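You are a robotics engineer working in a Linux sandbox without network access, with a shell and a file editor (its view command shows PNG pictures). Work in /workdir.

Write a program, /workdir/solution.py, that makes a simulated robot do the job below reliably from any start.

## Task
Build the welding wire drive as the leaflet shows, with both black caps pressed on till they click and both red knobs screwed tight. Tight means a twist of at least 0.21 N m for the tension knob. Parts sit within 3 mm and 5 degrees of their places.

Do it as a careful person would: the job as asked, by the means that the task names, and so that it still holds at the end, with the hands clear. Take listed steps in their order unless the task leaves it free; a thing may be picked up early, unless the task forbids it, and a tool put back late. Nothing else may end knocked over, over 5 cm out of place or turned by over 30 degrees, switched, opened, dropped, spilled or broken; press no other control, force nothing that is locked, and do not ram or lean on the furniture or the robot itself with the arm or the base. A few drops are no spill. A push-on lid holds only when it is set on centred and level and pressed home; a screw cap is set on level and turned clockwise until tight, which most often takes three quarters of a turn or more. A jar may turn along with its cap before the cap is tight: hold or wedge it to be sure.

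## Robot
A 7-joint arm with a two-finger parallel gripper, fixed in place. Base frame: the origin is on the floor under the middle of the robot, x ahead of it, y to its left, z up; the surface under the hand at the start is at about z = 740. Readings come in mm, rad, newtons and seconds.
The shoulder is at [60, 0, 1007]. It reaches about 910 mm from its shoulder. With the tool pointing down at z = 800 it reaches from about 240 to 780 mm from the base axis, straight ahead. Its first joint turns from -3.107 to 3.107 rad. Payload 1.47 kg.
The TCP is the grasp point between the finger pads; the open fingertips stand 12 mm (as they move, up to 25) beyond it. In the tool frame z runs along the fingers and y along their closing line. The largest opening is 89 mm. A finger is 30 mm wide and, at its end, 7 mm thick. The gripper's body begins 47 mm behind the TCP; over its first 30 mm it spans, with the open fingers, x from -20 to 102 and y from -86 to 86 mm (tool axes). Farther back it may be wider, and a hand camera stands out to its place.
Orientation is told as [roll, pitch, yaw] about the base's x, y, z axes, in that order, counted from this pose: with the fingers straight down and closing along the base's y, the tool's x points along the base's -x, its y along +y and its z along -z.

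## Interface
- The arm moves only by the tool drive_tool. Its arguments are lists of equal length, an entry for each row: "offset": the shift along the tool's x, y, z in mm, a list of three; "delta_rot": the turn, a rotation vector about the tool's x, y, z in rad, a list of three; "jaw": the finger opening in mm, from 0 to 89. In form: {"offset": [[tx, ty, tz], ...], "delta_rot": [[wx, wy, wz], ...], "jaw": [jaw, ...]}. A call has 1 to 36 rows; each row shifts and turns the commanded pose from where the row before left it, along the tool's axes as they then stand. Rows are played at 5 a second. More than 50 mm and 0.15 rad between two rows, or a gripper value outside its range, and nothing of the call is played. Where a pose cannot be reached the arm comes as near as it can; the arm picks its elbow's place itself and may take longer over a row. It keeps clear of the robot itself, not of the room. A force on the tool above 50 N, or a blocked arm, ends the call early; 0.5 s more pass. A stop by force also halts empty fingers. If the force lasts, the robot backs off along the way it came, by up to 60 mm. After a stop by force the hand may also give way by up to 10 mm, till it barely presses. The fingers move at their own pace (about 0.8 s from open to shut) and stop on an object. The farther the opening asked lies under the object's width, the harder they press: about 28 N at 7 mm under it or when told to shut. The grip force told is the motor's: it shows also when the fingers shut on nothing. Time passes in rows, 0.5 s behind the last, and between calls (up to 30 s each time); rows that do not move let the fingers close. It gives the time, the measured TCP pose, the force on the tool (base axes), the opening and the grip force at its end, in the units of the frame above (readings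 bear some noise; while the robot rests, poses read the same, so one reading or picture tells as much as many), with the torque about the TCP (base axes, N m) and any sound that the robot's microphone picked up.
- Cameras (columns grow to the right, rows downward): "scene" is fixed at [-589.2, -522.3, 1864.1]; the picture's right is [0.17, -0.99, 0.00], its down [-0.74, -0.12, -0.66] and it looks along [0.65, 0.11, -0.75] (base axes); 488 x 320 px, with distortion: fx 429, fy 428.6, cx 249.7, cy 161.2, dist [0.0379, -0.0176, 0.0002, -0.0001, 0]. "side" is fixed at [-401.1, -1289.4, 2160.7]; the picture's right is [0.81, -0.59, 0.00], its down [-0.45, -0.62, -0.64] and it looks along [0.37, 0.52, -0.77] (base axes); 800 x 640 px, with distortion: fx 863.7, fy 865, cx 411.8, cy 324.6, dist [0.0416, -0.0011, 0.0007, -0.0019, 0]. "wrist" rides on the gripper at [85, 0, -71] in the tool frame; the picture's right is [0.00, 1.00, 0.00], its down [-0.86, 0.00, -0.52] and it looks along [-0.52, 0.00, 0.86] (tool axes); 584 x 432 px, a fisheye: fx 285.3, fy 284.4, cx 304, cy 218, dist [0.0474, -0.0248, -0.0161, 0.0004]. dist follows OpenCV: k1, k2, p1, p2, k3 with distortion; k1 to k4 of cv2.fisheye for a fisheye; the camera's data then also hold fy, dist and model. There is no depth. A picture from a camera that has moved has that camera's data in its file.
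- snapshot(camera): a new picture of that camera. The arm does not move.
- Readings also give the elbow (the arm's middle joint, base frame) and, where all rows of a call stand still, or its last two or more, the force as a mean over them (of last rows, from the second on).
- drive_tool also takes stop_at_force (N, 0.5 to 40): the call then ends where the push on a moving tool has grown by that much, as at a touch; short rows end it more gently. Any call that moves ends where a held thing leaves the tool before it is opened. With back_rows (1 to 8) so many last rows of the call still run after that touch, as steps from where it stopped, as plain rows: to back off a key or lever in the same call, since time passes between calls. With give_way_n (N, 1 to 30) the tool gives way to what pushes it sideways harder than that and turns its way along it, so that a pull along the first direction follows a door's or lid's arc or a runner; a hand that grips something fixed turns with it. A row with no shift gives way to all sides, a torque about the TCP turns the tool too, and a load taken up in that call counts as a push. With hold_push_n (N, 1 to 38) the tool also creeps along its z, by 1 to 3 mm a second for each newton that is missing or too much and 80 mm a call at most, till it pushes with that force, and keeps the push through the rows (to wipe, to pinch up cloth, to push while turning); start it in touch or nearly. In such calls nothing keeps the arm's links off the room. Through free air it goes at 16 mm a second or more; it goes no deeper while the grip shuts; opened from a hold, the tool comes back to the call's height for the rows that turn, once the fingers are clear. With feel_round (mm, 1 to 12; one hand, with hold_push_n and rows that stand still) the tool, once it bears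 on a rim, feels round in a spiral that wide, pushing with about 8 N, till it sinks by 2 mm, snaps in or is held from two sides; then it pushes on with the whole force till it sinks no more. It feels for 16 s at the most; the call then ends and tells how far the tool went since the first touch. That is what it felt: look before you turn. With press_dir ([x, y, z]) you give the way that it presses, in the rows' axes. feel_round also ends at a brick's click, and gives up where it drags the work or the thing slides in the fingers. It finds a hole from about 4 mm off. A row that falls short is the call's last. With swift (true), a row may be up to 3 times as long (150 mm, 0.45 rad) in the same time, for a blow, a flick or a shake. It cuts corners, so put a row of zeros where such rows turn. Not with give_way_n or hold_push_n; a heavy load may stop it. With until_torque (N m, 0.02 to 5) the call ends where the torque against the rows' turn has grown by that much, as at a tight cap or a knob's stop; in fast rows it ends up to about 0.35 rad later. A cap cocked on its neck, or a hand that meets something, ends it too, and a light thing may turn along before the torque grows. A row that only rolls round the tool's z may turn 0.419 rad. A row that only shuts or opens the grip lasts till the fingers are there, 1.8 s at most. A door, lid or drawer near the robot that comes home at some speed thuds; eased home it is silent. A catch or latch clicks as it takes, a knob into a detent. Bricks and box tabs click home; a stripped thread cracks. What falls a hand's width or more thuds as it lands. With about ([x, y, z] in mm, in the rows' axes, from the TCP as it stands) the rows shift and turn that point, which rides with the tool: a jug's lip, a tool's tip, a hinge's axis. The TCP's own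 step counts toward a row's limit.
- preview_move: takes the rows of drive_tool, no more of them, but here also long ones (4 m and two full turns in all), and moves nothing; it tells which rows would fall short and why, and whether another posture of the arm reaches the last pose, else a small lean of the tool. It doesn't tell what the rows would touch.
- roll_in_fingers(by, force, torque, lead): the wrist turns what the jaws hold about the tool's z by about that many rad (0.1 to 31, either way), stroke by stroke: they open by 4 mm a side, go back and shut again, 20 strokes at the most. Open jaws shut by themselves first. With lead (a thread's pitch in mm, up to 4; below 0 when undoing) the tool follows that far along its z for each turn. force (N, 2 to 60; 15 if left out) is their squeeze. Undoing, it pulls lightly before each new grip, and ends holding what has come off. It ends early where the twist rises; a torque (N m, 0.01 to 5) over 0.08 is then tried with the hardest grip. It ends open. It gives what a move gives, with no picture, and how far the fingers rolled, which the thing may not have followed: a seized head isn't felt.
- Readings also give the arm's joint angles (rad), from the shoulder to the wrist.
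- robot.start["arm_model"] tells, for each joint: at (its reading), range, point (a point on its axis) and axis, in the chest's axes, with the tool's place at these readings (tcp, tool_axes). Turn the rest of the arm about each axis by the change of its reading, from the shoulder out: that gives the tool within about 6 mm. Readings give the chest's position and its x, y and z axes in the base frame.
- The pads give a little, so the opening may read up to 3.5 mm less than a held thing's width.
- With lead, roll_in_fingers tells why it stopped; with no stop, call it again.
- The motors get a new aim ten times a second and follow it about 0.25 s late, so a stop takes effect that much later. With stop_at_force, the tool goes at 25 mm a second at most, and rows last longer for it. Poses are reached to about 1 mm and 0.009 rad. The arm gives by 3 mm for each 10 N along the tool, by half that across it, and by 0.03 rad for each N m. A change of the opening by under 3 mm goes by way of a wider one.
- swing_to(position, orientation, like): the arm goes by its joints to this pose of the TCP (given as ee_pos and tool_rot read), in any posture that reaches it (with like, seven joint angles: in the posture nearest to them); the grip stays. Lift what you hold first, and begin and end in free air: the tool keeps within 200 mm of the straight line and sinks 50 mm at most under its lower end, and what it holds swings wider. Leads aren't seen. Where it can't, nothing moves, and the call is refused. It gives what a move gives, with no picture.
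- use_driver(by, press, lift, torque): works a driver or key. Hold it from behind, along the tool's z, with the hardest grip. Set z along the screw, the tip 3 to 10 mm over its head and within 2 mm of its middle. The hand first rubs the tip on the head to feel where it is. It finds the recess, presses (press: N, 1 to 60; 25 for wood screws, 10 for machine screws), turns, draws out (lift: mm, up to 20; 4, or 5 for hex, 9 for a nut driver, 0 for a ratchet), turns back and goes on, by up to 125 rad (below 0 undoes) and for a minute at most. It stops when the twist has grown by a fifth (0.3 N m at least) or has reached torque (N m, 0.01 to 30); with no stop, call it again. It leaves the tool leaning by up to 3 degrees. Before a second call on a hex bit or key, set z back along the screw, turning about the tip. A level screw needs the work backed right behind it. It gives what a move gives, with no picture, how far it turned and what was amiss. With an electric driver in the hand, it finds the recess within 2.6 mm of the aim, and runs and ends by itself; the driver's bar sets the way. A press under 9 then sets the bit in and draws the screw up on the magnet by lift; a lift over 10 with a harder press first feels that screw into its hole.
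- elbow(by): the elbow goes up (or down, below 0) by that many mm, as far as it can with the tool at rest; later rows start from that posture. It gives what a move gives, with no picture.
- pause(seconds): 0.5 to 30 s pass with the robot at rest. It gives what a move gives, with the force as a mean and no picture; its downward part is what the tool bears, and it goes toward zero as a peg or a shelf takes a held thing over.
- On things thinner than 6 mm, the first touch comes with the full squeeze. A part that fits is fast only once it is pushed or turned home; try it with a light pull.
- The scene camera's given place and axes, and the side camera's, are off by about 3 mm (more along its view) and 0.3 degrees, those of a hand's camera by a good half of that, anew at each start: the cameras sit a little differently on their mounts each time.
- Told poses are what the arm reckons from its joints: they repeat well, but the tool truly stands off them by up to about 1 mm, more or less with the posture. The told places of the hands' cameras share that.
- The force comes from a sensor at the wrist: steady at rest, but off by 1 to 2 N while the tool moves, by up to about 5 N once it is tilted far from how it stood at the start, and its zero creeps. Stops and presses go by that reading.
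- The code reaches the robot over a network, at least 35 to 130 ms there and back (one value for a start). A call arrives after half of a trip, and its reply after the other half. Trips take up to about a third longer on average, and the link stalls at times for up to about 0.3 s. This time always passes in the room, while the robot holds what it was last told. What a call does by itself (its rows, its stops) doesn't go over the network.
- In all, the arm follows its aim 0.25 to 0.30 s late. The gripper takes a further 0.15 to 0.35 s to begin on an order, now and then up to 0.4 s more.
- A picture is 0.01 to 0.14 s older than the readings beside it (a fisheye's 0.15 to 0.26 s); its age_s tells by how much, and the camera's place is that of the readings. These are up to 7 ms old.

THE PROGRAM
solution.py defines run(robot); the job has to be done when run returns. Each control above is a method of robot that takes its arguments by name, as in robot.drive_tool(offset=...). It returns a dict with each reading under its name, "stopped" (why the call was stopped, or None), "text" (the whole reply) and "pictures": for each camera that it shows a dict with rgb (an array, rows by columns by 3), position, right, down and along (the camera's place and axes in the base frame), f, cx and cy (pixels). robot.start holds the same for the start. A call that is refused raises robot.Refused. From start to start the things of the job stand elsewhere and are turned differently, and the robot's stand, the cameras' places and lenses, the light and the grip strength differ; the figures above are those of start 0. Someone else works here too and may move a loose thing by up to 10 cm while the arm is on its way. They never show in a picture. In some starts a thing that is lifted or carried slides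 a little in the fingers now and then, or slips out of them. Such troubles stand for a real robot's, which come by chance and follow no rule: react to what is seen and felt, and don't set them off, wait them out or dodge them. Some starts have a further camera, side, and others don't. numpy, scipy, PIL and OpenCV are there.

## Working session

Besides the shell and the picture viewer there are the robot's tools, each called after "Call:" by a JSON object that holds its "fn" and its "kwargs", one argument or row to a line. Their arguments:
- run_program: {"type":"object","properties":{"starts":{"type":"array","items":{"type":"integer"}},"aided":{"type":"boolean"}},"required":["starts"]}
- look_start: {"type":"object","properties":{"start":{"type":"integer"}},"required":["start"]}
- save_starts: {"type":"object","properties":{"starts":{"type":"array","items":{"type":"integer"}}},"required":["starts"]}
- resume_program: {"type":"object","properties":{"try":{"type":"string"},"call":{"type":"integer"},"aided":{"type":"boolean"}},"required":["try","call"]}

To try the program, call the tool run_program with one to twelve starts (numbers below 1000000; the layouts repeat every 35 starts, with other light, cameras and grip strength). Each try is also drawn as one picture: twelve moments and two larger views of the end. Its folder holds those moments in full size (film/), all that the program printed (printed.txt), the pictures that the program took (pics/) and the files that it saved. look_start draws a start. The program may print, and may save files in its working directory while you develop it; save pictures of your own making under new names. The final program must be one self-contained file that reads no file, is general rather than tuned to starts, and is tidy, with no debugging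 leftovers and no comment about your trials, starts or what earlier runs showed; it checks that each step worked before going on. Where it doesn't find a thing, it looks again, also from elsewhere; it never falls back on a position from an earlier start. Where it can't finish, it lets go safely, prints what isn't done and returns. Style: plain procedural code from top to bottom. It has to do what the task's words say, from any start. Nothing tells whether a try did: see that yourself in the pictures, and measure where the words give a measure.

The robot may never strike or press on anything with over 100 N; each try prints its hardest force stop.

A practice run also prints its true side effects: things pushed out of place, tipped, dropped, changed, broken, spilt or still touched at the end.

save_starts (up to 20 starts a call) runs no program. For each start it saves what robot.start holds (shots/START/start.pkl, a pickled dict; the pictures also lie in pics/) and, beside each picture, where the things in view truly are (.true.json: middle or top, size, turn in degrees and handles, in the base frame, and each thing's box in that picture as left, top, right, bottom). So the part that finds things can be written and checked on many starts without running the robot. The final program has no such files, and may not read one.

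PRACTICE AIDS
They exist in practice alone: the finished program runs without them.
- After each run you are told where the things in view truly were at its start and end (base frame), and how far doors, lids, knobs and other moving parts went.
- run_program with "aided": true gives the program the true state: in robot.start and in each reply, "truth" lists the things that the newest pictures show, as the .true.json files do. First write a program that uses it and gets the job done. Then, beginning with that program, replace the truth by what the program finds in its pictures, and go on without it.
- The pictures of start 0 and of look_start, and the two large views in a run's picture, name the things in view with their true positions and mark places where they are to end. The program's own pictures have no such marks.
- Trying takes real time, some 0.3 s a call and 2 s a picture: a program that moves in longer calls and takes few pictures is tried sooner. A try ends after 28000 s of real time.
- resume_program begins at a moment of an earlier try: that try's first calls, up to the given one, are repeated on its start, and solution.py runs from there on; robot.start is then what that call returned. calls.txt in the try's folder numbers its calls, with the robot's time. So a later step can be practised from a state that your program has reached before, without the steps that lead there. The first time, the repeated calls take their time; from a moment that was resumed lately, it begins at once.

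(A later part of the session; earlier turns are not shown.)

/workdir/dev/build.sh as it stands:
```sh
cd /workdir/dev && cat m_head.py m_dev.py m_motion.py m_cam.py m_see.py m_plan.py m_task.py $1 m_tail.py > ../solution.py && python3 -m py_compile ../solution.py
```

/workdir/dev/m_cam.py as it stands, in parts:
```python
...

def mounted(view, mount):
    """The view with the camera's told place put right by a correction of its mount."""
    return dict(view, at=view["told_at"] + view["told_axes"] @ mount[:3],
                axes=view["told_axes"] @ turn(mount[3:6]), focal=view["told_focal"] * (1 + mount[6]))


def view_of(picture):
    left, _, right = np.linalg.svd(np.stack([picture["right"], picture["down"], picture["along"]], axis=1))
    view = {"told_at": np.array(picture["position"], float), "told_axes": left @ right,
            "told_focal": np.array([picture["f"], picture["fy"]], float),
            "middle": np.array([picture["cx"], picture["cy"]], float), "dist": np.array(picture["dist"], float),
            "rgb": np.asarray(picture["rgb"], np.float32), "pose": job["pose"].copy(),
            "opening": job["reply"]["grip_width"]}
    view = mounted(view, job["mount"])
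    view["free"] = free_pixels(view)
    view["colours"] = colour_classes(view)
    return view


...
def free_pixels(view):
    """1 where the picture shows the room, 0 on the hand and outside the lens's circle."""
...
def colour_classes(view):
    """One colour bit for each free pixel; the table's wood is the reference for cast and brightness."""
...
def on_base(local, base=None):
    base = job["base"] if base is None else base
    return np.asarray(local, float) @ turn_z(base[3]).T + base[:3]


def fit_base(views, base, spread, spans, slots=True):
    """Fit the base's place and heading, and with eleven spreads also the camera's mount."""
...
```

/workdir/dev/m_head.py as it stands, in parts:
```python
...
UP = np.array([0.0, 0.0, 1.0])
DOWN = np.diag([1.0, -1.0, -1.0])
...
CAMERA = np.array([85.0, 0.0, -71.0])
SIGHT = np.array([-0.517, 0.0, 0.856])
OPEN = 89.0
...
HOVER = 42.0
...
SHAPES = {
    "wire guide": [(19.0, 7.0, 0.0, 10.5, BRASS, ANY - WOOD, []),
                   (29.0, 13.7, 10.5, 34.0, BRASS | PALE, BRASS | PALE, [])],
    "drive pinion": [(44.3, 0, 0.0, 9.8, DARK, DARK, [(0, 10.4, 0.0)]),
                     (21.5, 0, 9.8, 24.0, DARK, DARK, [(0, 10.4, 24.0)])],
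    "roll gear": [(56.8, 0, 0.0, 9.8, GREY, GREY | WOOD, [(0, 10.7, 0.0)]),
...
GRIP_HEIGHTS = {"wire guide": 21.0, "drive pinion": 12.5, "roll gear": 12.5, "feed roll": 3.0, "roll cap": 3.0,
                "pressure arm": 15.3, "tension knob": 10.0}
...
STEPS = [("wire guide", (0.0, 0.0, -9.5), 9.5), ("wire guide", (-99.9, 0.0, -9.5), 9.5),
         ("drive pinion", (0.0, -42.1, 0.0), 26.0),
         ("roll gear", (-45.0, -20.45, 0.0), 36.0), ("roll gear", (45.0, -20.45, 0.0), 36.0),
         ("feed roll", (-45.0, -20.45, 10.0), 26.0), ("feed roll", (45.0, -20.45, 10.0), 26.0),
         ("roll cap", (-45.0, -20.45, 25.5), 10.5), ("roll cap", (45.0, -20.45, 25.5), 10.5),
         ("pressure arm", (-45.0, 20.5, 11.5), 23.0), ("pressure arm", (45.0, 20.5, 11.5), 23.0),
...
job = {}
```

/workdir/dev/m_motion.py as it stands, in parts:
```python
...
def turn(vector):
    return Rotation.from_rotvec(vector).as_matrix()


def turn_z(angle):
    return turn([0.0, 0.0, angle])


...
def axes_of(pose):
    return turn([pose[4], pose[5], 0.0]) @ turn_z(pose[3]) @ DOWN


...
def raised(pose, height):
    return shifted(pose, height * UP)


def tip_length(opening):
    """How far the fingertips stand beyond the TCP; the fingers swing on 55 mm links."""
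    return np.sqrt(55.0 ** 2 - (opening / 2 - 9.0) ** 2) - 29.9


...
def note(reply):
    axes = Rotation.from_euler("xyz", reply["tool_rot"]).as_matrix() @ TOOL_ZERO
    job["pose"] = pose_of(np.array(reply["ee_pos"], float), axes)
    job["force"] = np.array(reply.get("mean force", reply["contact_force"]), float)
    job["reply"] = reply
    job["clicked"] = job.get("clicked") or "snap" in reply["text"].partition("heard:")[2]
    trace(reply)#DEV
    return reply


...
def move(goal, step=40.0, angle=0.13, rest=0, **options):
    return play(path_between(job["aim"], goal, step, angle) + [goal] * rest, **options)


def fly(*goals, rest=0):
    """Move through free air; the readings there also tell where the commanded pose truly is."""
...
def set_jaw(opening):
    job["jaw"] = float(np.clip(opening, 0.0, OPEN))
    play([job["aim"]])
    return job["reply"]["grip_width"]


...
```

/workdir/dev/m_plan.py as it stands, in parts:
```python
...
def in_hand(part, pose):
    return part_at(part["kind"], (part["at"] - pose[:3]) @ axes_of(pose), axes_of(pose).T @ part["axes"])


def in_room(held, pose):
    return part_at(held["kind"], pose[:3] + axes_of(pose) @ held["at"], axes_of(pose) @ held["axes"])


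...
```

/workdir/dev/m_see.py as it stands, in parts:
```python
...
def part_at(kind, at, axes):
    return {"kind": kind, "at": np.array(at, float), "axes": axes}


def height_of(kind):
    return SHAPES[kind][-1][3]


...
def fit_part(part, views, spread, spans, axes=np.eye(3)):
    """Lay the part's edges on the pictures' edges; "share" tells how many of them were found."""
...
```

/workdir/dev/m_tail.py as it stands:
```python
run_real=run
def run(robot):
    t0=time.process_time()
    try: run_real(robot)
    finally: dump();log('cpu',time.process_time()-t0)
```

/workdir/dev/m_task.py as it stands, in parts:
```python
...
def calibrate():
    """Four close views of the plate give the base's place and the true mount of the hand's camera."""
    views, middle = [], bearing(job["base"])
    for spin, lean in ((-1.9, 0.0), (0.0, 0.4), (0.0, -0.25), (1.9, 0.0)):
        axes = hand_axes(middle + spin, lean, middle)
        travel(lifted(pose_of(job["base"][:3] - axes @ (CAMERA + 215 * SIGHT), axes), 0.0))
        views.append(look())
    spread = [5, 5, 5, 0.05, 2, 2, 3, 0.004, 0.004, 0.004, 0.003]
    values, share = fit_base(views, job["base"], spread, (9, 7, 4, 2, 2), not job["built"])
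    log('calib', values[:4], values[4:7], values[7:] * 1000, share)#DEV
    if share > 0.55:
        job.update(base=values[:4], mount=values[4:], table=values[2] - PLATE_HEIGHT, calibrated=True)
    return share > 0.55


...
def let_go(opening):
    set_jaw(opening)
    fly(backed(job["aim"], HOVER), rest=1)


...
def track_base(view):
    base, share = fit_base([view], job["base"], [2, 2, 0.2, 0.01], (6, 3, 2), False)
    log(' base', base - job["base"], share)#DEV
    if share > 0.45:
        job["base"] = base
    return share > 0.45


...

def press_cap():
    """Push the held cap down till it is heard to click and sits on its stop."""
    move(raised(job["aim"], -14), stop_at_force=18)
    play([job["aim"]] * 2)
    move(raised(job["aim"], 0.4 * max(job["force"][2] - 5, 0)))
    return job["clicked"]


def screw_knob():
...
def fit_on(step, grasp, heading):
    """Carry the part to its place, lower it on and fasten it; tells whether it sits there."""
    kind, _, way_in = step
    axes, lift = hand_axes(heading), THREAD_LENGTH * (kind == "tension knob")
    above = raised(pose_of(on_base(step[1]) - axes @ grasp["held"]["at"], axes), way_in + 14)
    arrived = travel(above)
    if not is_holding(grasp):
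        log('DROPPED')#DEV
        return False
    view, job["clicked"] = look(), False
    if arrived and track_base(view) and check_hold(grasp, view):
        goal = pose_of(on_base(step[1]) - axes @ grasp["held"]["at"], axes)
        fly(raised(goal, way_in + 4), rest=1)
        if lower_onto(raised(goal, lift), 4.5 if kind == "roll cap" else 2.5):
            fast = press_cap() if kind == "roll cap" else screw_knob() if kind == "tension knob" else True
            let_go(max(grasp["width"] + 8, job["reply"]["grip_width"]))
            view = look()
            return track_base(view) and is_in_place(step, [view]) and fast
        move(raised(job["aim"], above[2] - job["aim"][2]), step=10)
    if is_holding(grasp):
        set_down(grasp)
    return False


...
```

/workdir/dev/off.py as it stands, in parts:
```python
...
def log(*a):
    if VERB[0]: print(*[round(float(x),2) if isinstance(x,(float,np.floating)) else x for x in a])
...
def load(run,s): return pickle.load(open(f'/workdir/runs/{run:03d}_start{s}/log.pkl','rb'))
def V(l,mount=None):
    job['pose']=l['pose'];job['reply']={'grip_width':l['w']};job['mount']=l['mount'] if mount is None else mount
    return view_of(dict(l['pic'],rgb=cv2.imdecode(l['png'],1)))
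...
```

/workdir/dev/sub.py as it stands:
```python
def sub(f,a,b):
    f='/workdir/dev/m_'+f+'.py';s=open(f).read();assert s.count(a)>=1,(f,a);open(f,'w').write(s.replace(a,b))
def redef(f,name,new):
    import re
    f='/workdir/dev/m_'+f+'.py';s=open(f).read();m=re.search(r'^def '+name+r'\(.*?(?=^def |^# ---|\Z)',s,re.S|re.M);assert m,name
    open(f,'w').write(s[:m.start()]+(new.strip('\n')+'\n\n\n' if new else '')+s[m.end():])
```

View /workdir/v/a.png

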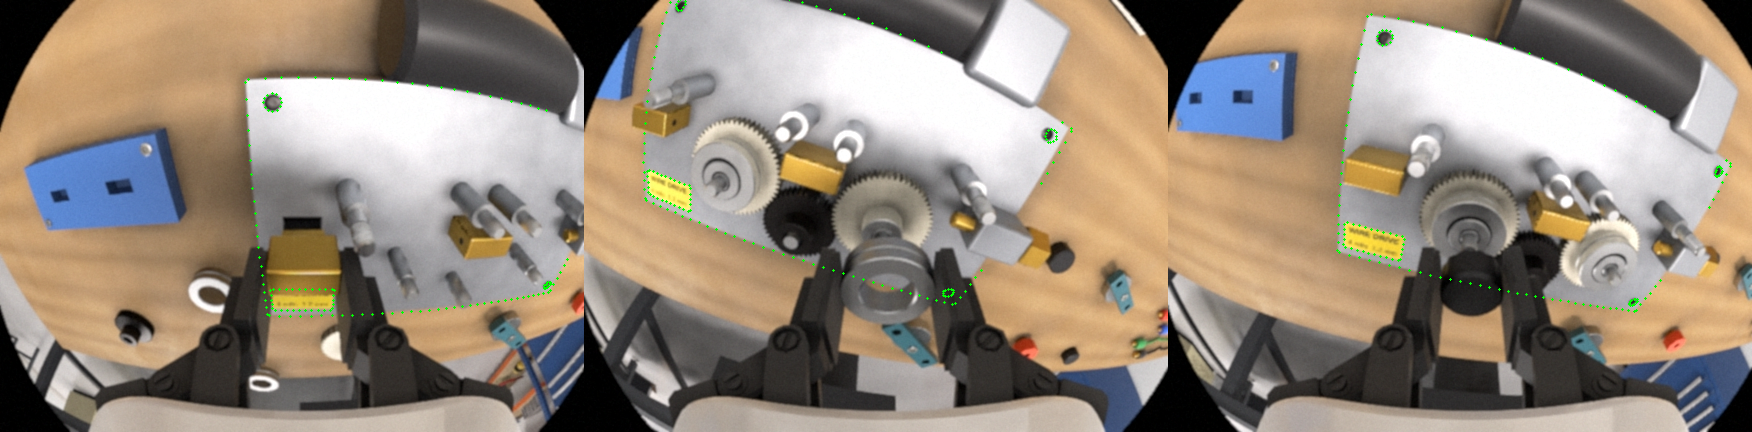

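```bash
cd /workdir && cat > dev/a.py <<'E'
exec(open('dev/off.py').read());import re
for s in (11,24,33,16):
    err={}
    for l in open(f'runs/011_start{s}/log.txt'):
        m=re.match(r'\[(\d+)\] err \[(.*?)\] (\d+)',l)
        if m: err[int(m[1])]=np.array(m[2].split(),float)
    E=[];X=[];W=[];Ro=[];H=[]
    for l in load(11,s):
        if l['n']-1 not in err: continue
        A=axes_of(l['pose']);p=l['pic'];d=p['position']-l['pose'][:3]-A@CAMERA;E.append(d@A);X.append(err[l['n']-1][:3]@A);W.append(d);H.append(A)
        C=A.T@np.stack([p['right'],p['down'],p['along']],1);Ro.append(Rotation.from_matrix(C).as_rotvec()*1000)
    E,X=np.array(E),np.array(X);print(s,'E',E.std(0),'X',X.std(0),'corr',[round(np.corrcoef(E[:,i],X[:,i])[0,1],2) for i in range(3)],'world',np.mean(W,0),np.std(W,0),'rot',np.std(Ro,0))
    M=np.vstack([np.c_[A,np.eye(3)] for A in H]);x=np.linalg.lstsq(M,np.ravel(W),rcond=None)[0];print('   ',x,(M@x-np.ravel(W)).reshape(-1,3).std(0))
print(np.array(W)[14:30].T)
E
python3 dev/a.py; grep -m3 -A1 snapshot runs/011_start16/calls.txt | cut -c1-200
```

```text
11 E [0.59 0.63 0.27] X [0.43 0.42 0.53] corr [np.float64(-0.24), np.float64(-0.42), np.float64(-0.28)] world [ 1.3   0.35 -0.63] [0.18 0.18 0.2 ] rot [0.79 0.78 0.61]
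    [ 0.05 -0.01  0.05  1.28  0.32 -0.58] [0.18 0.18 0.2 ]
24 E [0.48 0.75 0.25] X [0.52 0.61 0.64] corr [np.float64(-0.04), np.float64(-0.03), np.float64(0.01)] world [ 0.27 -1.41 -0.65] [0.2  0.21 0.17] rot [1.28 1.35 0.79]
    [ 0.1   0.07  0.53  0.26 -1.3  -0.14] [0.17 0.2  0.17]
33 E [0.63 0.52 0.21] X [0.47 0.79 0.62] corr [np.float64(-0.04), np.float64(-0.16), np.float64(-0.27)] world [ 0.98 -0.71 -0.61] [0.14 0.18 0.23] rot [0.84 1.15 0.77]
    [ 0.06  0.04  0.39  0.9  -0.69 -0.23] [0.13 0.17 0.22]
16 E [0.49 0.72 0.36] X [0.5  0.74 0.51] corr [np.float64(-0.17), np.float64(0.07), np.float64(-0.1)] world [-1.45 -0.15 -0.65] [0.21 0.19 0.21] rot [0.86 0.9  0.72]
    [-0.05  0.01  0.42 -1.46 -0.15 -0.24] [0.19 0.2  0.21]
[[-1.22 -1.61 -1.39 -1.73 -1.57 -1.21 -1.32 -1.74 -1.43 -1.74 -1.39 -1.4  -1.43 -1.24 -1.16 -1.81]
 [-0.42 -0.4  -0.21 -0.07  0.09 -0.07 -0.27 -0.22 -0.36 -0.32  0.14 -0.31 -0.27 -0.13 -0.   -0.03]
 [-0.87 -0.77 -0.81 -0.37 -0.7  -0.65 -0.71 -0.8  -0.54 -0.75 -0.64 -0.86 -0.7  -0.73 -0.87 -0.34]]
4 5.7 s snapshot
5 7.3 s drive_tool
6 7.4 s snapshot
7 9.6 s drive_tool
8 9.8 s snapshot
9 11.4 s drive_tool
```

```bash
cd /workdir && cat > dev/a.py <<'E'
exec(open('dev/off.py').read());import re
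a=np.arctan2(.517,.856);C0=np.array([[0,1,0],[-np.cos(a),0,-np.sin(a)],[-np.sin(a),0,np.cos(a)]]).T
for s in (11,24,33,16):
    W=[];H=[]
    for l in load(11,s):
        A=axes_of(l['pose']);p=l['pic'];H.append(A)
        C=np.stack([p['right'],p['down'],p['along']],1)@C0.T@A.T;W.append(Rotation.from_matrix(C).as_rotvec()*1000)
    M=np.vstack([np.c_[A,np.eye(3)] for A in H]);x=np.linalg.lstsq(M,np.ravel(W),rcond=None)[0];print('   ',x,(M@x-np.ravel(W)).reshape(-1,3).std(0))
    st=pickle.load(open(f'shots/{s}/start.pkl','rb'));note(st);print(st['pictures']['wrist']['position']-job['pose'][:3]-axes_of(job['pose'])@CAMERA)
E
python3 dev/a.py
```

```text
    [ 0.26 -0.15 -0.38  0.71  0.02 -1.11] [0.67 0.62 0.55]
[ 1.1  0.5 -0.5]
    [ 0.04 -0.01  0.3   0.97 -1.93 -0.6 ] [0.62 0.71 0.63]
[ 0.14 -1.76 -0.53]
    [ 0.17 -0.13  0.46 -1.18 -0.12 -0.12] [0.64 0.76 0.72]
[ 0.6 -0.8 -0.6]
    [-0.04  0.01  0.22  0.79  0.43 -1.42] [0.65 0.67 0.7 ]
[-1.3 -0.3 -0.6]
```

```bash
cd /workdir
python3 - <<'E'
exec(open('dev/sub.py').read())
sub('head','SIGHT = np.array([-0.517, 0.0, 0.856])','CAMERA_AXES = np.array([[0.0, 1.0, 0.0], [-0.85599, 0.0, -0.517], [-0.517, 0.0, 0.85599]]).T')
sub('task','215 * SIGHT','215 * CAMERA_AXES[:, 2]')
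redef('cam','mounted','''
def mounted(view, mount):
    """The view with the camera placed by the hand's pose and a correction: shift, turn, focal length."""
    hand = axes_of(view["pose"])
    return dict(view, at=view["pose"][:3] + hand @ (CAMERA + CAMERA_AXES @ mount[:3]),
                axes=hand @ CAMERA_AXES @ turn(mount[3:6]), focal=view["told_focal"] * (1 + mount[6]))
''')
redef('cam','view_of','''
def view_of(picture):
    view = mounted({"pose": job["pose"].copy(), "opening": job["reply"]["grip_width"],
                    "rgb": np.asarray(picture["rgb"], np.float32), "dist": np.array(picture["dist"], float),
                    "told_focal": np.array([picture["f"], picture["fy"]], float),
                    "middle": np.array([picture["cx"], picture["cy"]], float)}, job["mount"])
    view["free"] = free_pixels(view)
    view["colours"] = colour_classes(view)
    return view
''')
E
cat > dev/a.py <<'E'
exec(open('dev/off.py').read())
for s in (11,24,33,16):
    L=load(11,s);c=[l for l in L if l['tag']=='calibrate'][:4];vs=[V(l,np.zeros(7)) for l in c]
    x,sh=fit_base(vs,c[0]['base'],[5,5,5,.05,2,2,3,.004,.004,.004,.003],(9,7,4,2,2));print(s,x[:7],x[7:]*1000,sh)
    B=[]
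    for l in L:
        if l['tag']=='fit_on':
            b,sh=fit_base([V(l,x[4:])],x[:4],[2,2,1,.01],(6,3,2),False);B.append([*(b-x[:4])*[1,1,1,100],sh])
    print('   in hand',np.mean(B[::2],0),np.std(B[::2],0),'after',np.mean(B[1::2],0),np.std(B[1::2],0))
    D={}
    for i,l in enumerate(L):
        if l['tag']=='fit_on' and L[i-1]['tag']=='pick_up':
            k=l['kind'];v=V(l,x[4:]);A=axes_of(v['pose']);w=SHAPES[k][-1][int('arm' in k)]
            t=min([t for t in l['truth'] if t['name']==k],key=lambda t:np.linalg.norm(t['centre']-v['pose'][:3]))
            h=part_at(k,[((t['centre']-v['pose'][:3])@A)[0],0,GRIP_HEIGHTS[k]+tip_length(w)],DOWN@turn_z(np.pi/2*('guide' in k)))
            f=in_hand(fit_part(in_room(h,v['pose']),[v],[3,3,3,.002,.002,.004],(6,3,2),A),v['pose']);D.setdefault(k,[]).append((f['at']-h['at'])[1:])
    print('   held y,z',*[k[-4:]+str(np.mean(d,0).round(1)) for k,d in D.items()])
E
python3 dev/a.py
```

```text
11 [336.84 413.77 775.7    5.4    1.07  -0.24   1.91] [ 0.95  2.62 -1.82  1.13] 0.9606299212598425
   in hand [-0.01 -0.11  0.12  0.05  0.92] [0.15 0.14 0.09 0.07 0.06] after [-0.08 -0.03  0.28  0.11  0.97] [0.21 0.26 0.13 0.13 0.02]
   held y,z uide[-0.2 -0.5] nion[-0.  -0.9] gear[-0.  -2.3] roll[ 0.  -1.6]  cap[-0.1  3.4]  arm[-0.1 -0.6] knob[0.  1.3]
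24 [ 292.58 -344.86  774.78    4.03    0.98    0.54   -2.39] [-1.61  1.96  1.01  0.79] 0.9414114513981359
   in hand [-0.3   0.07 -0.02  0.    0.92] [0.12 0.26 0.21 0.1  0.05] after [-0.41  0.07 -0.04 -0.01  0.96] [0.3  0.23 0.14 0.1  0.03]
   held y,z uide[-0.1  0.2] nion[0.4 2.7] gear[ 0.2 -1. ] roll[ 0.2 -0.3]  cap[0.1 4.8]  arm[ 0.2 -0.5] knob[0.  2.7]
33 [624.8   79.54 775.58   4.65  -0.18  -0.71   2.04] [-0.09  3.59  2.22  0.35] 0.8059299191374663
   in hand [-0.68 -0.03 -0.86  0.03  0.87] [0.51 0.43 0.44 0.11 0.05] after [ 0.05 -0.    0.16 -0.02  0.92] [0.21 0.23 0.23 0.14 0.03]
   held y,z uide[-0.2  1.2] nion[-0.1  1.6] gear[-0.2 -1.4] roll[-0.1 -1. ]  cap[-0.1  5.3]  arm[-0.2 -0. ] knob[-0.2  2.8]
16 [570.47 201.79 775.91   5.73   0.88   0.19  -0.78] [-3.16  5.1   0.76  0.23] 0.9562913907284768
   in hand [-0.2  -0.28  0.05 -0.02  0.91] [0.19 0.22 0.14 0.06 0.07] after [-0.21 -0.28  0.11  0.01  0.98] [0.23 0.18 0.11 0.07 0.01]
   held y,z uide[ 0.2 -0.3] nion[ 0.2 -0.5] gear[ 0.1 -1.5] roll[ 0.1 -1.2]  cap[-0.   1.2]  arm[ 0.2 -0. ] knob[0.1 1.4]
```

```bash
cd /workdir && python3 - <<'E'
exec(open('dev/sub.py').read())
sub('motion','''    job["clicked"] = job.get("clicked") or "snap" in reply["text"].partition("heard:")[2]
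''','''    sounds = reply["text"].partition("heard:")[2].split("\\n")[0]
    if "snap" in sounds or "pop" in sounds:
        job["clicked"] = sounds.rfind("snap") > sounds.rfind("pop")
''')
redef('task','press_cap','''
def press_cap(step):
    """Press the cap with shut fingers till it is heard to click; fingers that grip it could pull it off again."""
    top = np.r_[on_base(step[1]) + UP * (height_of(step[0]) + tip_length(0)), job["aim"][3:]]
    for force in (14, 24, 34):
        if job["clicked"]:
            break
        fly(raised(top, 10))
        set_jaw(0)
        move(raised(top, -20), stop_at_force=force)
        fly(raised(top, 10), rest=1)
    job["jaw"] = 40.0
    fly(raised(top, HOVER - 10), rest=3)
    return job["clicked"]
''')
sub('task','''            fast = press_cap() if kind == "roll cap" else screw_knob() if kind == "tension knob" else True
            let_go(max(grasp["width"] + 8, job["reply"]["grip_width"]))
''','''            fast = kind != "tension knob" or screw_knob()
            let_go(max(grasp["width"] + 8, job["reply"]["grip_width"]))
            fast = press_cap(step) if kind == "roll cap" else fast
''')
sub('task','[2, 2, 0.2, 0.01]','[2, 2, 0.5, 0.01]')
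E
sh dev/build.sh
cat > dev/rep.py <<'E'
import re,sys,glob,pickle,numpy as np
exec(open('/workdir/dev/off.py').read())
for d in sorted(glob.glob(f'/workdir/runs/{int(sys.argv[1]):03d}_*')):
    t=open(d+'/log.txt').read();ev=[]
    for l in t.split('\n'):
        n=re.match(r'\[(\d+)\]|   \. (\d+)',l);n=n and (n[1] or n[2])
        if '=====' in l: kind=l.split("'")[1].split()[1]
        m=re.search(r'BLOCKED|EMPTY|DROPPED|hover None|SLID|RESEAT|JAMMED|heard: [a-z, ]*(pop|crack|thud)|missing \[\'.*',l)
        if m: ev.append(f'{n}:{kind}:{m[0]}')
        if 'set down' in l: ev.append(f'{n}:{kind}:down')
        if 'stopped' in l and not re.search('touch|it sank|rose to the torque|left the tool',l): ev.append(f'{n}:{kind}:'+l.split('stopped')[1][:70])
        m=re.search(r'err \[(.*?)\]',l)
        if m and np.abs(np.array(m[1].split(),float)[:3]).max()>3: ev.append(f'{n}:err{np.array(m[1].split(),float)[:3].round()}')
        m=re.search(r'\]  held \[(.*?)\] (\S+)',l)
        if m and (abs(float(m[1].split()[0]))>1.3 or abs(float(m[2]))>2.5): ev.append(f'{n}:{kind}:held{np.array(m[1].split(),float).round(1)},{m[2]}')
    L=pickle.load(open(d+'/log.pkl','rb'));T=L[-1]['truth'];tr=''
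    if T:
        b=[x for x in T if 'base' in x['name']][0];y=L[-1]['base'][3];b=np.r_[b['centre']-turn_z(y)@[12.5,26,7],y]
        e=[min([(round(np.linalg.norm(x['centre']-on_base(s[1],b)-UP*height_of(s[0])/2),1),x['tilt']) for x in T if x['name']==s[0]]+[(999,0)]) for s in STEPS];tr='true worst %s'%np.max(e,0)
    print(d.split('_')[-1],'felt',t.count('FELT'),'snap',t.count('snap'),'tight',t.count('rose to the torque'),tr,'|',*ev)
E
python3 dev/rep.py 11
```

```text
start11 felt 6 snap 2 tight 2 true worst [1.3 0. ] | 36:guide:down 49:guide:down 103:gear:held[-1.5  0.4  0.1],0.91 117:gear:held[ 1.6  0.4 -0.1],-0.57 190:arm:held[-1.5  0.6  0.1],-0.21 218:knob:held[-1.3  0.  -0. ],-0.45 235:knob:held[-1.4  0.1 -0. ],0.04
start16 felt 5 snap 2 tight 2 true worst [1.1 0. ] | 38:guide:held[ 1.2 -0.  -0.2],-2.97 50:guide:EMPTY 102:gear:held[-2.  -0.3  0.1],0.58 114:gear:down 126:gear:heard: thud 126:gear:DROPPED 127:err[-1.  4. -0.] 188:cap:down 217:cap:held[-2.6 -0.  -0. ],0.51 234:arm:held[1.6 0.4 0.1],-1.49 259:err[-1. -1. -4.] 259:knob:down
start24 felt 8 snap 2 tight 2 true worst [1.9 0. ] | 40:guide:down 58:err[-1.  3. -4.] 149:cap:held[-2.  0. -0.],-0.43 153:cap:heard: pop 169:cap:heard: pop
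start33 felt 6 snap 2 tight 2 true worst [1.5 0. ] | 34:guide:held[ 2.2  0.  -0. ],-1.98 49:guide:held[ 2.2  0.1 -0. ],-1.99 87:gear:down 113:roll:held[ 2.   0.1 -0. ],0.42 118:err[ 2.  4. -3.] 161:cap:heard: pop 199:knob:down
```

Call:
{"fn": "run_program", "kwargs": {
  "starts": [0,3,13,18,22,23,26,29,31,51],
  "aided": true
}}

```text
start 0: the program ran to its end; ended at 630 s after 226 calls; force stops 0; side effects: none; picture: runs/012_start0/film.png
truly, at the start (base frame, mm): wire drive base middle [305.0, -475.0, 783.0], turned 43.0 degrees; drive pinion middle [412.0, -235.0, 752.0], turned 31.0 degrees; wire guide middle [493.0, -396.0, 757.0], turned -10.0 degrees; roll gear middle [295.0, -260.0, 752.0], turned -72.0 degrees; feed roll middle [415.0, -108.0, 747.0], turned 59.0 degrees; pressure arm middle [211.0, -310.0, 752.0], turned 136.0 degrees; wire guide middle [580.0, -194.0, 757.0], turned 29.0 degrees; roll gear middle [327.0, -168.0, 752.0], turned 47.0 degrees; feed roll middle [570.0, -333.0, 747.0], turned -129.0 degrees; pressure arm middle [25.0, -667.0, 752.0], turned 55.0 degrees; roll cap middle [152.0, -604.0, 748.0], turned -85.0 degrees; tension knob middle [58.0, -739.0, 752.0], turned 74.0 degrees; roll cap middle [81.0, -471.0, 748.0], turned -106.0 degrees; tension knob middle [34.0, -539.0, 752.0], turned 44.0 degrees
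truly, at the end (base frame, mm): wire drive base middle [305.0, -475.0, 783.0], turned 43.0 degrees; drive pinion middle [343.0, -533.0, 788.0], turned 3.0 degrees; wire guide middle [314.0, -503.0, 784.0], turned 43.0 degrees; roll gear middle [361.0, -486.0, 788.0], turned -110.0 degrees; feed roll middle [362.0, -486.0, 793.0], turned 47.0 degrees; pressure arm middle [267.0, -518.0, 800.0], turned 43.0 degrees; wire guide middle [240.0, -571.0, 784.0], turned 43.0 degrees; roll gear middle [295.0, -548.0, 788.0], turned -5.0 degrees; feed roll middle [295.0, -549.0, 793.0], turned -170.0 degrees; pressure arm middle [333.0, -457.0, 800.0], turned 43.0 degrees; roll cap middle [361.0, -486.0, 811.0], turned -46.0 degrees; tension knob middle [244.0, -540.0, 824.0], turned 99.0 degrees; roll cap middle [295.0, -548.0, 810.0], turned -85.0 degrees; tension knob middle [356.0, -435.0, 824.0], turned 54.0 degrees; leaflet middle [477.0, -682.0, 873.0], turned -143.0 degrees
built 13

start 3: the program ran to its end; ended at 316 s after 176 calls; force stops 0; side effects: none; picture: runs/012_start3/film.png
truly, at the start (base frame, mm): wire drive base middle [564.0, 256.0, 783.0], turned 136.0 degrees; drive pinion middle [196.0, 483.0, 752.0], turned -164.0 degrees; wire guide middle [293.0, 312.0, 757.0], turned -125.0 degrees; roll gear middle [250.0, 386.0, 752.0], turned -145.0 degrees; feed roll middle [412.0, 174.0, 747.0], turned 60.0 degrees; pressure arm middle [597.0, 7.0, 752.0], turned -45.0 degrees; wire guide middle [577.0, 567.0, 757.0], turned 60.0 degrees; roll gear middle [318.0, 535.0, 752.0], turned -50.0 degrees; feed roll middle [416.0, 544.0, 747.0], turned 72.0 degrees; pressure arm middle [763.0, 81.0, 752.0], turned -151.0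 degrees; roll cap middle [780.0, -35.0, 748.0], turned 180.0 degrees; tension knob middle [659.0, 99.0, 752.0], turned -8.0 degrees; roll cap middle [738.0, -83.0, 748.0], turned 116.0 degrees; tension knob middle [682.0, -36.0, 752.0], turned -177.0 degrees
truly, at the end (base frame, mm): wire drive base middle [564.0, 256.0, 783.0], turned 136.0 degrees; drive pinion middle [196.0, 483.0, 752.0], turned -164.0 degrees; wire guide middle [592.0, 266.0, 784.0], turned -44.0 degrees; roll gear middle [250.0, 386.0, 752.0], turned -145.0 degrees; feed roll middle [412.0, 174.0, 747.0], turned 60.0 degrees; pressure arm middle [597.0, 7.0, 752.0], turned -45.0 degrees; wire guide middle [577.0, 567.0, 757.0], turned 60.0 degrees; roll gear middle [318.0, 535.0, 752.0], turned -50.0 degrees; feed roll middle [416.0, 544.0, 747.0], turned 72.0 degrees; pressure arm middle [763.0, 81.0, 752.0], turned -151.0 degrees; roll cap middle [780.0, -35.0, 748.0], turned 180.0 degrees; tension knob middle [659.0, 99.0, 752.0], turned -8.0 degrees; roll cap middle [738.0, -83.0, 748.0], turned 116.0 degrees; tension knob middle [682.0, -36.0, 752.0], turned -177.0 degrees; leaflet middle [770.0, 409.0, 873.0], turned -51.0 degrees
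built 1

start 13: the program ran to its end; ended at 710 s after 236 calls; force stops 0; side effects: none; picture: runs/012_start13/film.png
truly, at the start (base frame, mm): wire drive base middle [507.0, -49.0, 783.0], turned 88.0 degrees; drive pinion middle [420.0, 136.0, 752.0], turned 21.0 degrees; wire guide middle [434.0, 257.0, 755.0], turned -126.0 degrees; roll gear middle [567.0, 320.0, 752.0], turned -84.0 degrees; feed roll middle [324.0, 223.0, 747.0], turned -3.0 degrees; pressure arm middle [417.0, -360.0, 752.0], turned 83.0 degrees; wire guide middle [291.0, 356.0, 757.0], turned -59.0 degrees; roll gear middle [314.0, 12.0, 752.0], turned 39.0 degrees; feed roll middle [379.0, 354.0, 747.0], turned 36.0 degrees; pressure arm middle [337.0, -276.0, 752.0], turned -88.0 degrees; roll cap middle [479.0, -338.0, 748.0], turned -78.0 degrees; tension knob middle [330.0, -373.0, 752.0], turned -75.0 degrees; roll cap middle [576.0, -352.0, 748.0], turned 174.0 degrees; tension knob middle [589.0, -234.0, 752.0], turned -108.0 degrees; green plug middle [326.0, -583.0, 749.0], turned 0.0 degrees; red plug middle [398.0, -583.0, 749.0], turned 0.0 degrees
truly, at the end (base frame, mm): wire drive base middle [507.0, -49.0, 783.0], turned 88.0 degrees; drive pinion middle [575.0, -63.0, 788.0], turned -6.0 degrees; wire guide middle [529.0, -162.0, 784.0], turned 89.0 degrees; roll gear middle [555.0, -17.0, 788.0], turned -119.0 degrees; feed roll middle [551.0, -108.0, 793.0], turned -56.0 degrees; pressure arm middle [514.0, -17.0, 800.0], turned 88.0 degrees; wire guide middle [533.0, -62.0, 784.0], turned -92.0 degrees; roll gear middle [552.0, -108.0, 788.0], turned 29.0 degrees; feed roll middle [556.0, -17.0, 793.0], turned 0.0 degrees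; pressure arm middle [511.0, -107.0, 800.0], turned -92.0 degrees; roll cap middle [555.0, -18.0, 810.0], turned -40.0 degrees; tension knob middle [515.0, 16.0, 824.0], turned -42.0 degrees; roll cap middle [552.0, -108.0, 810.0], turned -164.0 degrees; tension knob middle [510.0, -138.0, 824.0], turned -128.0 degrees; leaflet middle [772.0, -96.0, 873.0], turned -85.0 degrees
built 13

start 18: the program ran to its end; ended at 694 s after 235 calls; force stops 0; side effects: none; picture: runs/012_start18/film.png
truly, at the start (base frame, mm): wire drive base middle [356.0, 413.0, 783.0], turned -54.0 degrees; drive pinion middle [231.0, 671.0, 752.0], turned -150.0 degrees; wire guide middle [140.0, 501.0, 757.0], turned 21.0 degrees; roll gear middle [90.0, 452.0, 752.0], turned -143.0 degrees; feed roll middle [-5.0, 480.0, 747.0], turned 17.0 degrees; pressure arm middle [189.0, 342.0, 752.0], turned -58.0 degrees; wire guide middle [219.0, 791.0, 757.0], turned -137.0 degrees; roll gear middle [41.0, 638.0, 752.0], turned -12.0 degrees; feed roll middle [56.0, 731.0, 747.0], turned -37.0 degrees; pressure arm middle [501.0, 217.0, 752.0], turned 105.0 degrees; roll cap middle [349.0, 193.0, 748.0], turned -99.0 degrees; tension knob middle [526.0, 49.0, 752.0], turned 24.0 degrees; roll cap middle [461.0, 147.0, 748.0], turned 19.0 degrees; tension knob middle [250.0, 262.0, 752.0], turned -179.0 degrees; leaflet middle [572.0, 579.0, 873.0], turned -38.0 degrees
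truly, at the end (base frame, mm): wire drive base middle [356.0, 412.0, 783.0], turned -54.0 degrees; drive pinion middle [293.0, 383.0, 788.0], turned -167.0 degrees; wire guide middle [269.0, 489.0, 784.0], turned -54.0 degrees; roll gear middle [284.0, 432.0, 788.0], turned -152.0 degrees; feed roll middle [284.0, 432.0, 793.0], turned 28.0 degrees; pressure arm middle [317.0, 456.0, 800.0], turned -54.0 degrees; wire guide middle [327.0, 408.0, 784.0], turned 126.0 degrees; roll gear middle [337.0, 359.0, 788.0], turned -51.0 degrees; feed roll middle [338.0, 358.0, 793.0], turned -82.0 degrees; pressure arm middle [371.0, 383.0, 800.0], turned 126.0 degrees; roll cap middle [337.0, 359.0, 810.0], turned -80.0 degrees; tension knob middle [389.0, 357.0, 824.0], turned 25.0 degrees; roll cap middle [284.0, 432.0, 810.0], turned 61.0 degrees; tension knob middle [299.0, 482.0, 824.0], turned 168.0 degrees; leaflet middle [572.0, 579.0, 873.0], turned -38.0 degrees
built 13

start 22: the program ran to its end; ended at 719 s after 238 calls; force stops 0; side effects: none; picture: runs/012_start22/film.png
truly, at the start (base frame, mm): wire drive base middle [516.0, 229.0, 783.0], turned 149.0 degrees; drive pinion middle [324.0, 343.0, 752.0], turned -38.0 degrees; wire guide middle [332.0, 146.0, 757.0], turned -122.0 degrees; roll gear middle [249.0, 293.0, 752.0], turned -81.0 degrees; feed roll middle [139.0, 344.0, 747.0], turned 7.0 degrees; pressure arm middle [771.0, 175.0, 752.0], turned 84.0 degrees; wire guide middle [214.0, 550.0, 757.0], turned 167.0 degrees; roll gear middle [217.0, 425.0, 752.0], turned -44.0 degrees; feed roll middle [341.0, 563.0, 747.0], turned 171.0 degrees; pressure arm middle [603.0, 7.0, 752.0], turned 135.0 degrees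; roll cap middle [647.0, 93.0, 748.0], turned -43.0 degrees; tension knob middle [776.0, -59.0, 752.0], turned -95.0 degrees; roll cap middle [411.0, 73.0, 748.0], turned 44.0 degrees; tension knob middle [700.0, -113.0, 752.0], turned -87.0 degrees
truly, at the end (base frame, mm): wire drive base middle [516.0, 229.0, 783.0], turned 149.0 degrees; drive pinion middle [562.0, 281.0, 788.0], turned -61.0 degrees; wire guide middle [540.0, 245.0, 784.0], turned -32.0 degrees; roll gear middle [589.0, 239.0, 788.0], turned -113.0 degrees; feed roll middle [590.0, 239.0, 793.0], turned -49.0 degrees; pressure arm middle [568.0, 204.0, 800.0], turned -32.0 degrees; wire guide middle [626.0, 192.0, 784.0], turned 149.0 degrees; roll gear middle [512.0, 286.0, 788.0], turned -96.0 degrees; feed roll middle [512.0, 286.0, 793.0], turned 95.0 degrees; pressure arm middle [491.0, 250.0, 800.0], turned 149.0 degrees; roll cap middle [512.0, 285.0, 810.0], turned 11.0 degrees; tension knob middle [595.0, 187.0, 824.0], turned -93.0 degrees; roll cap middle [589.0, 239.0, 810.0], turned 57.0 degrees; tension knob middle [463.0, 267.0, 824.0], turned -68.0 degrees; leaflet middle [697.0, 485.0, 873.0], turned -48.0 degrees
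built 13

start 23: the program ran to its end; ended at 668 s after 223 calls; force stops 0; side effects: none; picture: runs/012_start23/film.png
truly, at the start (base frame, mm): wire drive base middle [622.0, 34.0, 783.0], turned -93.0 degrees; drive pinion middle [533.0, 353.0, 752.0], turned -138.0 degrees; wire guide middle [763.0, 361.0, 757.0], turned -57.0 degrees; roll gear middle [458.0, 179.0, 752.0], turned -129.0 degrees; feed roll middle [514.0, 266.0, 747.0], turned 70.0 degrees; pressure arm middle [503.0, -165.0, 752.0], turned 9.0 degrees; wire guide middle [415.0, 296.0, 757.0], turned -150.0 degrees; roll gear middle [464.0, 76.0, 752.0], turned -161.0 degrees; feed roll middle [561.0, 441.0, 747.0], turned 124.0 degrees; pressure arm middle [621.0, -172.0, 752.0], turned -73.0 degrees; roll cap middle [436.0, -248.0, 748.0], turned 38.0 degrees; tension knob middle [477.0, -8.0, 752.0], turned 162.0 degrees; roll cap middle [495.0, -377.0, 748.0], turned 58.0 degrees; tension knob middle [504.0, -310.0, 752.0], turned -81.0 degrees; green plug middle [476.0, -533.0, 749.0], turned 0.0 degrees; red plug middle [548.0, -533.0, 749.0], turned 0.0 degrees
truly, at the end (base frame, mm): wire drive base middle [622.0, 34.0, 783.0], turned -93.0 degrees; drive pinion middle [555.0, 50.0, 788.0], turned -169.0 degrees; wire guide middle [597.0, 47.0, 784.0], turned -93.0 degrees; roll gear middle [579.0, 94.0, 788.0], turned -114.0 degrees; feed roll middle [579.0, 94.0, 793.0], turned 20.0 degrees; pressure arm middle [620.0, 91.0, 800.0], turned 87.0 degrees; wire guide middle [603.0, 147.0, 784.0], turned 87.0 degrees; roll gear middle [574.0, 4.0, 788.0], turned 144.0 degrees; feed roll middle [574.0, 3.0, 793.0], turned 97.0 degrees; pressure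 arm middle [615.0, 2.0, 800.0], turned 87.0 degrees; roll cap middle [574.0, 4.0, 810.0], turned 73.0 degrees; tension knob middle [622.0, 123.0, 824.0], turned 150.0 degrees; roll cap middle [579.0, 94.0, 810.0], turned 110.0 degrees; tension knob middle [613.0, -30.0, 824.0], turned -75.0 degrees
built 13

start 26: the program ran to its end; ended at 677 s after 226 calls; force stops 0; side effects: none; picture: runs/012_start26/film.png
truly, at the start (base frame, mm): wire drive base middle [567.0, 238.0, 783.0], turned -44.0 degrees; drive pinion middle [523.0, 455.0, 752.0], turned -177.0 degrees; wire guide middle [445.0, 549.0, 757.0], turned -93.0 degrees; roll gear middle [326.0, 255.0, 752.0], turned 70.0 degrees; feed roll middle [397.0, 341.0, 747.0], turned -14.0 degrees; pressure arm middle [872.0, -43.0, 752.0], turned -25.0 degrees; wire guide middle [385.0, 557.0, 757.0], turned 22.0 degrees; roll gear middle [266.0, 491.0, 752.0], turned -171.0 degrees; feed roll middle [306.0, 391.0, 747.0], turned -62.0 degrees; pressure arm middle [438.0, 107.0, 752.0], turned -77.0 degrees; roll cap middle [749.0, 124.0, 748.0], turned 17.0 degrees; tension knob middle [661.0, 62.0, 752.0], turned 68.0 degrees; roll cap middle [732.0, -49.0, 748.0], turned -145.0 degrees; tension knob middle [525.0, 21.0, 752.0], turned -28.0 degrees
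truly, at the end (base frame, mm): wire drive base middle [567.0, 238.0, 783.0], turned -44.0 degrees; drive pinion middle [511.0, 197.0, 788.0], turned 161.0 degrees; wire guide middle [468.0, 297.0, 784.0], turned -44.0 degrees; roll gear middle [494.0, 245.0, 788.0], turned 60.0 degrees; feed roll middle [493.0, 245.0, 793.0], turned -91.0 degrees; pressure arm middle [522.0, 274.0, 800.0], turned -44.0 degrees; wire guide middle [540.0, 228.0, 784.0], turned -44.0 degrees; roll gear middle [559.0, 182.0, 788.0], turned 126.0 degrees; feed roll middle [559.0, 181.0, 793.0], turned -144.0 degrees; pressure arm middle [587.0, 211.0, 800.0], turned 137.0 degrees; roll cap middle [494.0, 244.0, 810.0], turned 51.0 degrees; tension knob middle [610.0, 189.0, 824.0], turned 88.0 degrees; roll cap middle [559.0, 182.0, 811.0], turned -121.0 degrees; tension knob middle [499.0, 296.0, 824.0], turned 0.0 degrees
built 13

start 29: the program ran to its end; ended at 778 s after 285 calls; force stops 0; side effects: none; picture: runs/012_start29/film.png
truly, at the start (base frame, mm): wire drive base middle [400.0, -486.0, 783.0], turned -131.0 degrees; drive pinion middle [584.0, -188.0, 752.0], turned 51.0 degrees; wire guide middle [601.0, -401.0, 757.0], turned 64.0 degrees; roll gear middle [481.0, -239.0, 752.0], turned 120.0 degrees; feed roll middle [393.0, -205.0, 747.0], turned -147.0 degrees; pressure arm middle [172.0, -608.0, 752.0], turned 123.0 degrees; wire guide middle [290.0, -308.0, 757.0], turned 1.0 degrees; roll gear middle [716.0, -156.0, 752.0], turned 110.0 degrees; feed roll middle [772.0, -339.0, 747.0], turned -126.0 degrees; pressure arm middle [243.0, -412.0, 752.0], turned 23.0 degrees; roll cap middle [297.0, -696.0, 748.0], turned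 142.0 degrees; tension knob middle [203.0, -802.0, 752.0], turned -117.0 degrees; roll cap middle [123.0, -534.0, 748.0], turned 54.0 degrees; tension knob middle [175.0, -466.0, 752.0], turned 166.0 degrees
truly, at the end (base frame, mm): wire drive base middle [400.0, -486.0, 783.0], turned -131.0 degrees; drive pinion middle [356.0, -432.0, 788.0], turned 17.0 degrees; wire guide middle [453.0, -383.0, 784.0], turned 50.0 degrees; roll gear middle [402.0, -412.0, 788.0], turned 99.0 degrees; feed roll middle [402.0, -412.0, 793.0], turned 180.0 degrees; pressure arm middle [375.0, -507.0, 800.0], turned 49.0 degrees; wire guide middle [388.0, -460.0, 784.0], turned 49.0 degrees; roll gear middle [343.0, -481.0, 788.0], turned 35.0 degrees; feed roll middle [343.0, -481.0, 793.0], turned -133.0 degrees; pressure arm middle [433.0, -439.0, 800.0], turned -131.0 degrees; roll cap middle [343.0, -480.0, 810.0], turned 155.0 degrees; tension knob middle [454.0, -414.0, 824.0], turned -105.0 degrees; roll cap middle [402.0, -412.0, 810.0], turned 87.0 degrees; tension knob middle [353.0, -531.0, 824.0], turned 156.0 degrees
built 13

start 31: the program ran to its end; ended at 702 s after 255 calls; force stops 0; side effects: none; picture: runs/012_start31/film.png
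truly, at the start (base frame, mm): wire drive base middle [457.0, 475.0, 783.0], turned -46.0 degrees; drive pinion middle [244.0, 799.0, 752.0], turned -45.0 degrees; wire guide middle [212.0, 474.0, 757.0], turned -154.0 degrees; roll gear middle [254.0, 393.0, 752.0], turned 91.0 degrees; feed roll middle [6.0, 644.0, 747.0], turned -115.0 degrees; pressure arm middle [756.0, 305.0, 752.0], turned 74.0 degrees; wire guide middle [134.0, 488.0, 757.0], turned -53.0 degrees; roll gear middle [162.0, 689.0, 752.0], turned 43.0 degrees; feed roll middle [99.0, 622.0, 747.0], turned 16.0 degrees; pressure arm middle [742.0, 171.0, 752.0], turned -59.0 degrees; roll cap middle [544.0, 294.0, 748.0], turned -107.0 degrees; tension knob middle [563.0, 159.0, 752.0], turned -175.0 degrees; roll cap middle [443.0, 264.0, 748.0], turned 122.0 degrees; tension knob middle [512.0, 198.0, 752.0], turned 125.0 degrees
truly, at the end (base frame, mm): wire drive base middle [457.0, 475.0, 783.0], turned -46.0 degrees; drive pinion middle [399.0, 437.0, 788.0], turned -69.0 degrees; wire guide middle [429.0, 465.0, 784.0], turned 134.0 degrees; roll gear middle [383.0, 484.0, 788.0], turned 117.0 degrees; feed roll middle [383.0, 485.0, 793.0], turned -152.0 degrees; pressure arm middle [413.0, 512.0, 800.0], turned 134.0 degrees; wire guide middle [360.0, 538.0, 784.0], turned -46.0 degrees; roll gear middle [446.0, 420.0, 788.0], turned 24.0 degrees; feed roll middle [446.0, 420.0, 793.0], turned -12.0 degrees; pressure arm middle [475.0, 448.0, 800.0], turned 134.0 degrees; roll cap middle [446.0, 419.0, 810.0], turned -30.0 degrees; tension knob middle [391.0, 536.0, 824.0], turned -161.0 degrees; roll cap middle [383.0, 484.0, 810.0], turned 144.0 degrees; tension knob middle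 [498.0, 425.0, 824.0], turned 123.0 degrees; leaflet middle [591.0, 650.0, 873.0], turned -46.0 degrees
built 13

start 51: the program ran to its end; ended at 723 s after 273 calls; force stops 0; side effects: none; picture: runs/012_start51/film.png
truly, at the start (base frame, mm): wire drive base middle [595.0, 217.0, 783.0], turned -32.0 degrees; drive pinion middle [386.0, 180.0, 752.0], turned -155.0 degrees; wire guide middle [326.0, 292.0, 757.0], turned -47.0 degrees; roll gear middle [486.0, 640.0, 752.0], turned -122.0 degrees; feed roll middle [380.0, 331.0, 747.0], turned -26.0 degrees; pressure arm middle [517.0, 28.0, 752.0], turned -37.0 degrees; wire guide middle [473.0, 508.0, 757.0], turned 42.0 degrees; roll gear middle [187.0, 442.0, 752.0], turned -162.0 degrees; feed roll middle [284.0, 394.0, 747.0], turned 60.0 degrees; pressure arm middle [716.0, -43.0, 752.0], turned -127.0 degrees; roll cap middle [883.0, -49.0, 748.0], turned 38.0 degrees; tension knob middle [874.0, 190.0, 752.0], turned 27.0 degrees; roll cap middle [731.0, -109.0, 748.0], turned -147.0 degrees; tension knob middle [671.0, 7.0, 752.0], turned -16.0 degrees
truly, at the end (base frame, mm): wire drive base middle [595.0, 217.0, 783.0], turned -32.0 degrees; drive pinion middle [548.0, 166.0, 788.0], turned -166.0 degrees; wire guide middle [485.0, 253.0, 784.0], turned -32.0 degrees; roll gear middle [598.0, 161.0, 788.0], turned 178.0 degrees; feed roll middle [598.0, 161.0, 793.0], turned -87.0 degrees; pressure arm middle [620.0, 195.0, 800.0], turned -32.0 degrees; wire guide middle [570.0, 201.0, 784.0], turned -32.0 degrees; roll gear middle [521.0, 207.0, 788.0], turned 149.0 degrees; feed roll middle [521.0, 207.0, 793.0], turned 23.0 degrees; pressure arm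 middle [543.0, 242.0, 800.0], turned 149.0 degrees; roll cap middle [521.0, 207.0, 810.0], turned 67.0 degrees; tension knob middle [516.0, 259.0, 824.0], turned 47.0 degrees; roll cap middle [598.0, 160.0, 810.0], turned -121.0 degrees; tension knob middle [647.0, 178.0, 824.0], turned -25.0 degrees
built 13
```

```bash
cd /workdir; python3 dev/rep.py 12; python3 dev/ins.py 12
```

```text
start0 felt 2 snap 2 tight 2 true worst [1.8 0. ] | 187:knob:down
start13 felt 8 snap 2 tight 2 true worst [1.9 0. ] | 53:guide:down 66:guide:held[ 1.4  0.  -0. ],-2.69 125:err[-4. -2. -4.] 148:cap:held[-2.6  0.1 -0. ],-0.54
start18 felt 4 snap 2 tight 2 true worst [1.3 0. ] | 36:err[ 1. -3. -6.] 36:guide:down 49:guide:held[ 1.3 -0.   0. ],-1.02 63:guide:held[ 1.2  0.  -0.1],-2.75 126:roll:down 187:err[-4.  0. -5.]
start22 felt 7 snap 2 tight 2 true worst [1.4 0. ] | 39:err[-2. -2. -5.] 159:arm:down 177:err[-4. -2. -6.] 191:err[-1. -6. -5.] 198:knob:down
start23 felt 3 snap 2 tight 2 true worst [1.3 0. ] | 32:guide:down 188:err[-2.  4.  1.]
start26 felt 6 snap 2 tight 2 true worst [1.7 0. ] | 34:guide:held[ 1.8 -0.   0. ],-1.92 48:guide:held[ 1.9 -0.  -0.1],-2.5 107:err[-2.  3. -4.] 160:arm:down 191:err[-1.  1. -3.]
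start29 felt 7 snap 2 tight 2 true worst [1. 0.] | 34:guide:held[ 1.3 -0.  -0.1],-1.94 48:guide:held[1.4 0.  0. ],-1.77 112:roll:down 151:cap:down 200:arm:down 201:err[ 4. -5. -3.] 245:knob:down
start3 felt 1 snap 0 tight 0 true worst [465.3   0. ] | 78:guide:hover None
start31 felt 6 snap 2 tight 2 true worst [1.3 0. ] | 63:pinion:down 188:arm:down
start51 felt 3 snap 2 tight 2 true worst [1.3 0. ] | 47:guide:held[ 1.4 -0.   0. ],-1.55 84:gear:down 95:gear:EMPTY 160:cap:down 234:knob:down
felt 0 72 pre [ 0.1  -0.02] [0.4  0.35] end [0.59 0.09] [0.53 0.31]
felt 1 47 pre [-0.1  -0.14] [0.42 0.43] end [0.49 0.32] [1.18 0.67]
wire guide 9 19 [1.25 0.28] [0.68 0.53]
drive pinion 0 9 [0.4  0.06] [0.33 0.32]
roll gear 3 18 [ 0.53 -0.11] [0.42 0.19]
feed roll 13 18 [ 0.8  -0.08] [0.78 0.72]
roll cap 5 18 [0.94 0.31] [1.09 0.35]
pressure arm 13 19 [0.03 0.47] [0.47 0.52]
tension knob 4 18 [-0.19  0.26] [0.67 0.27]
```

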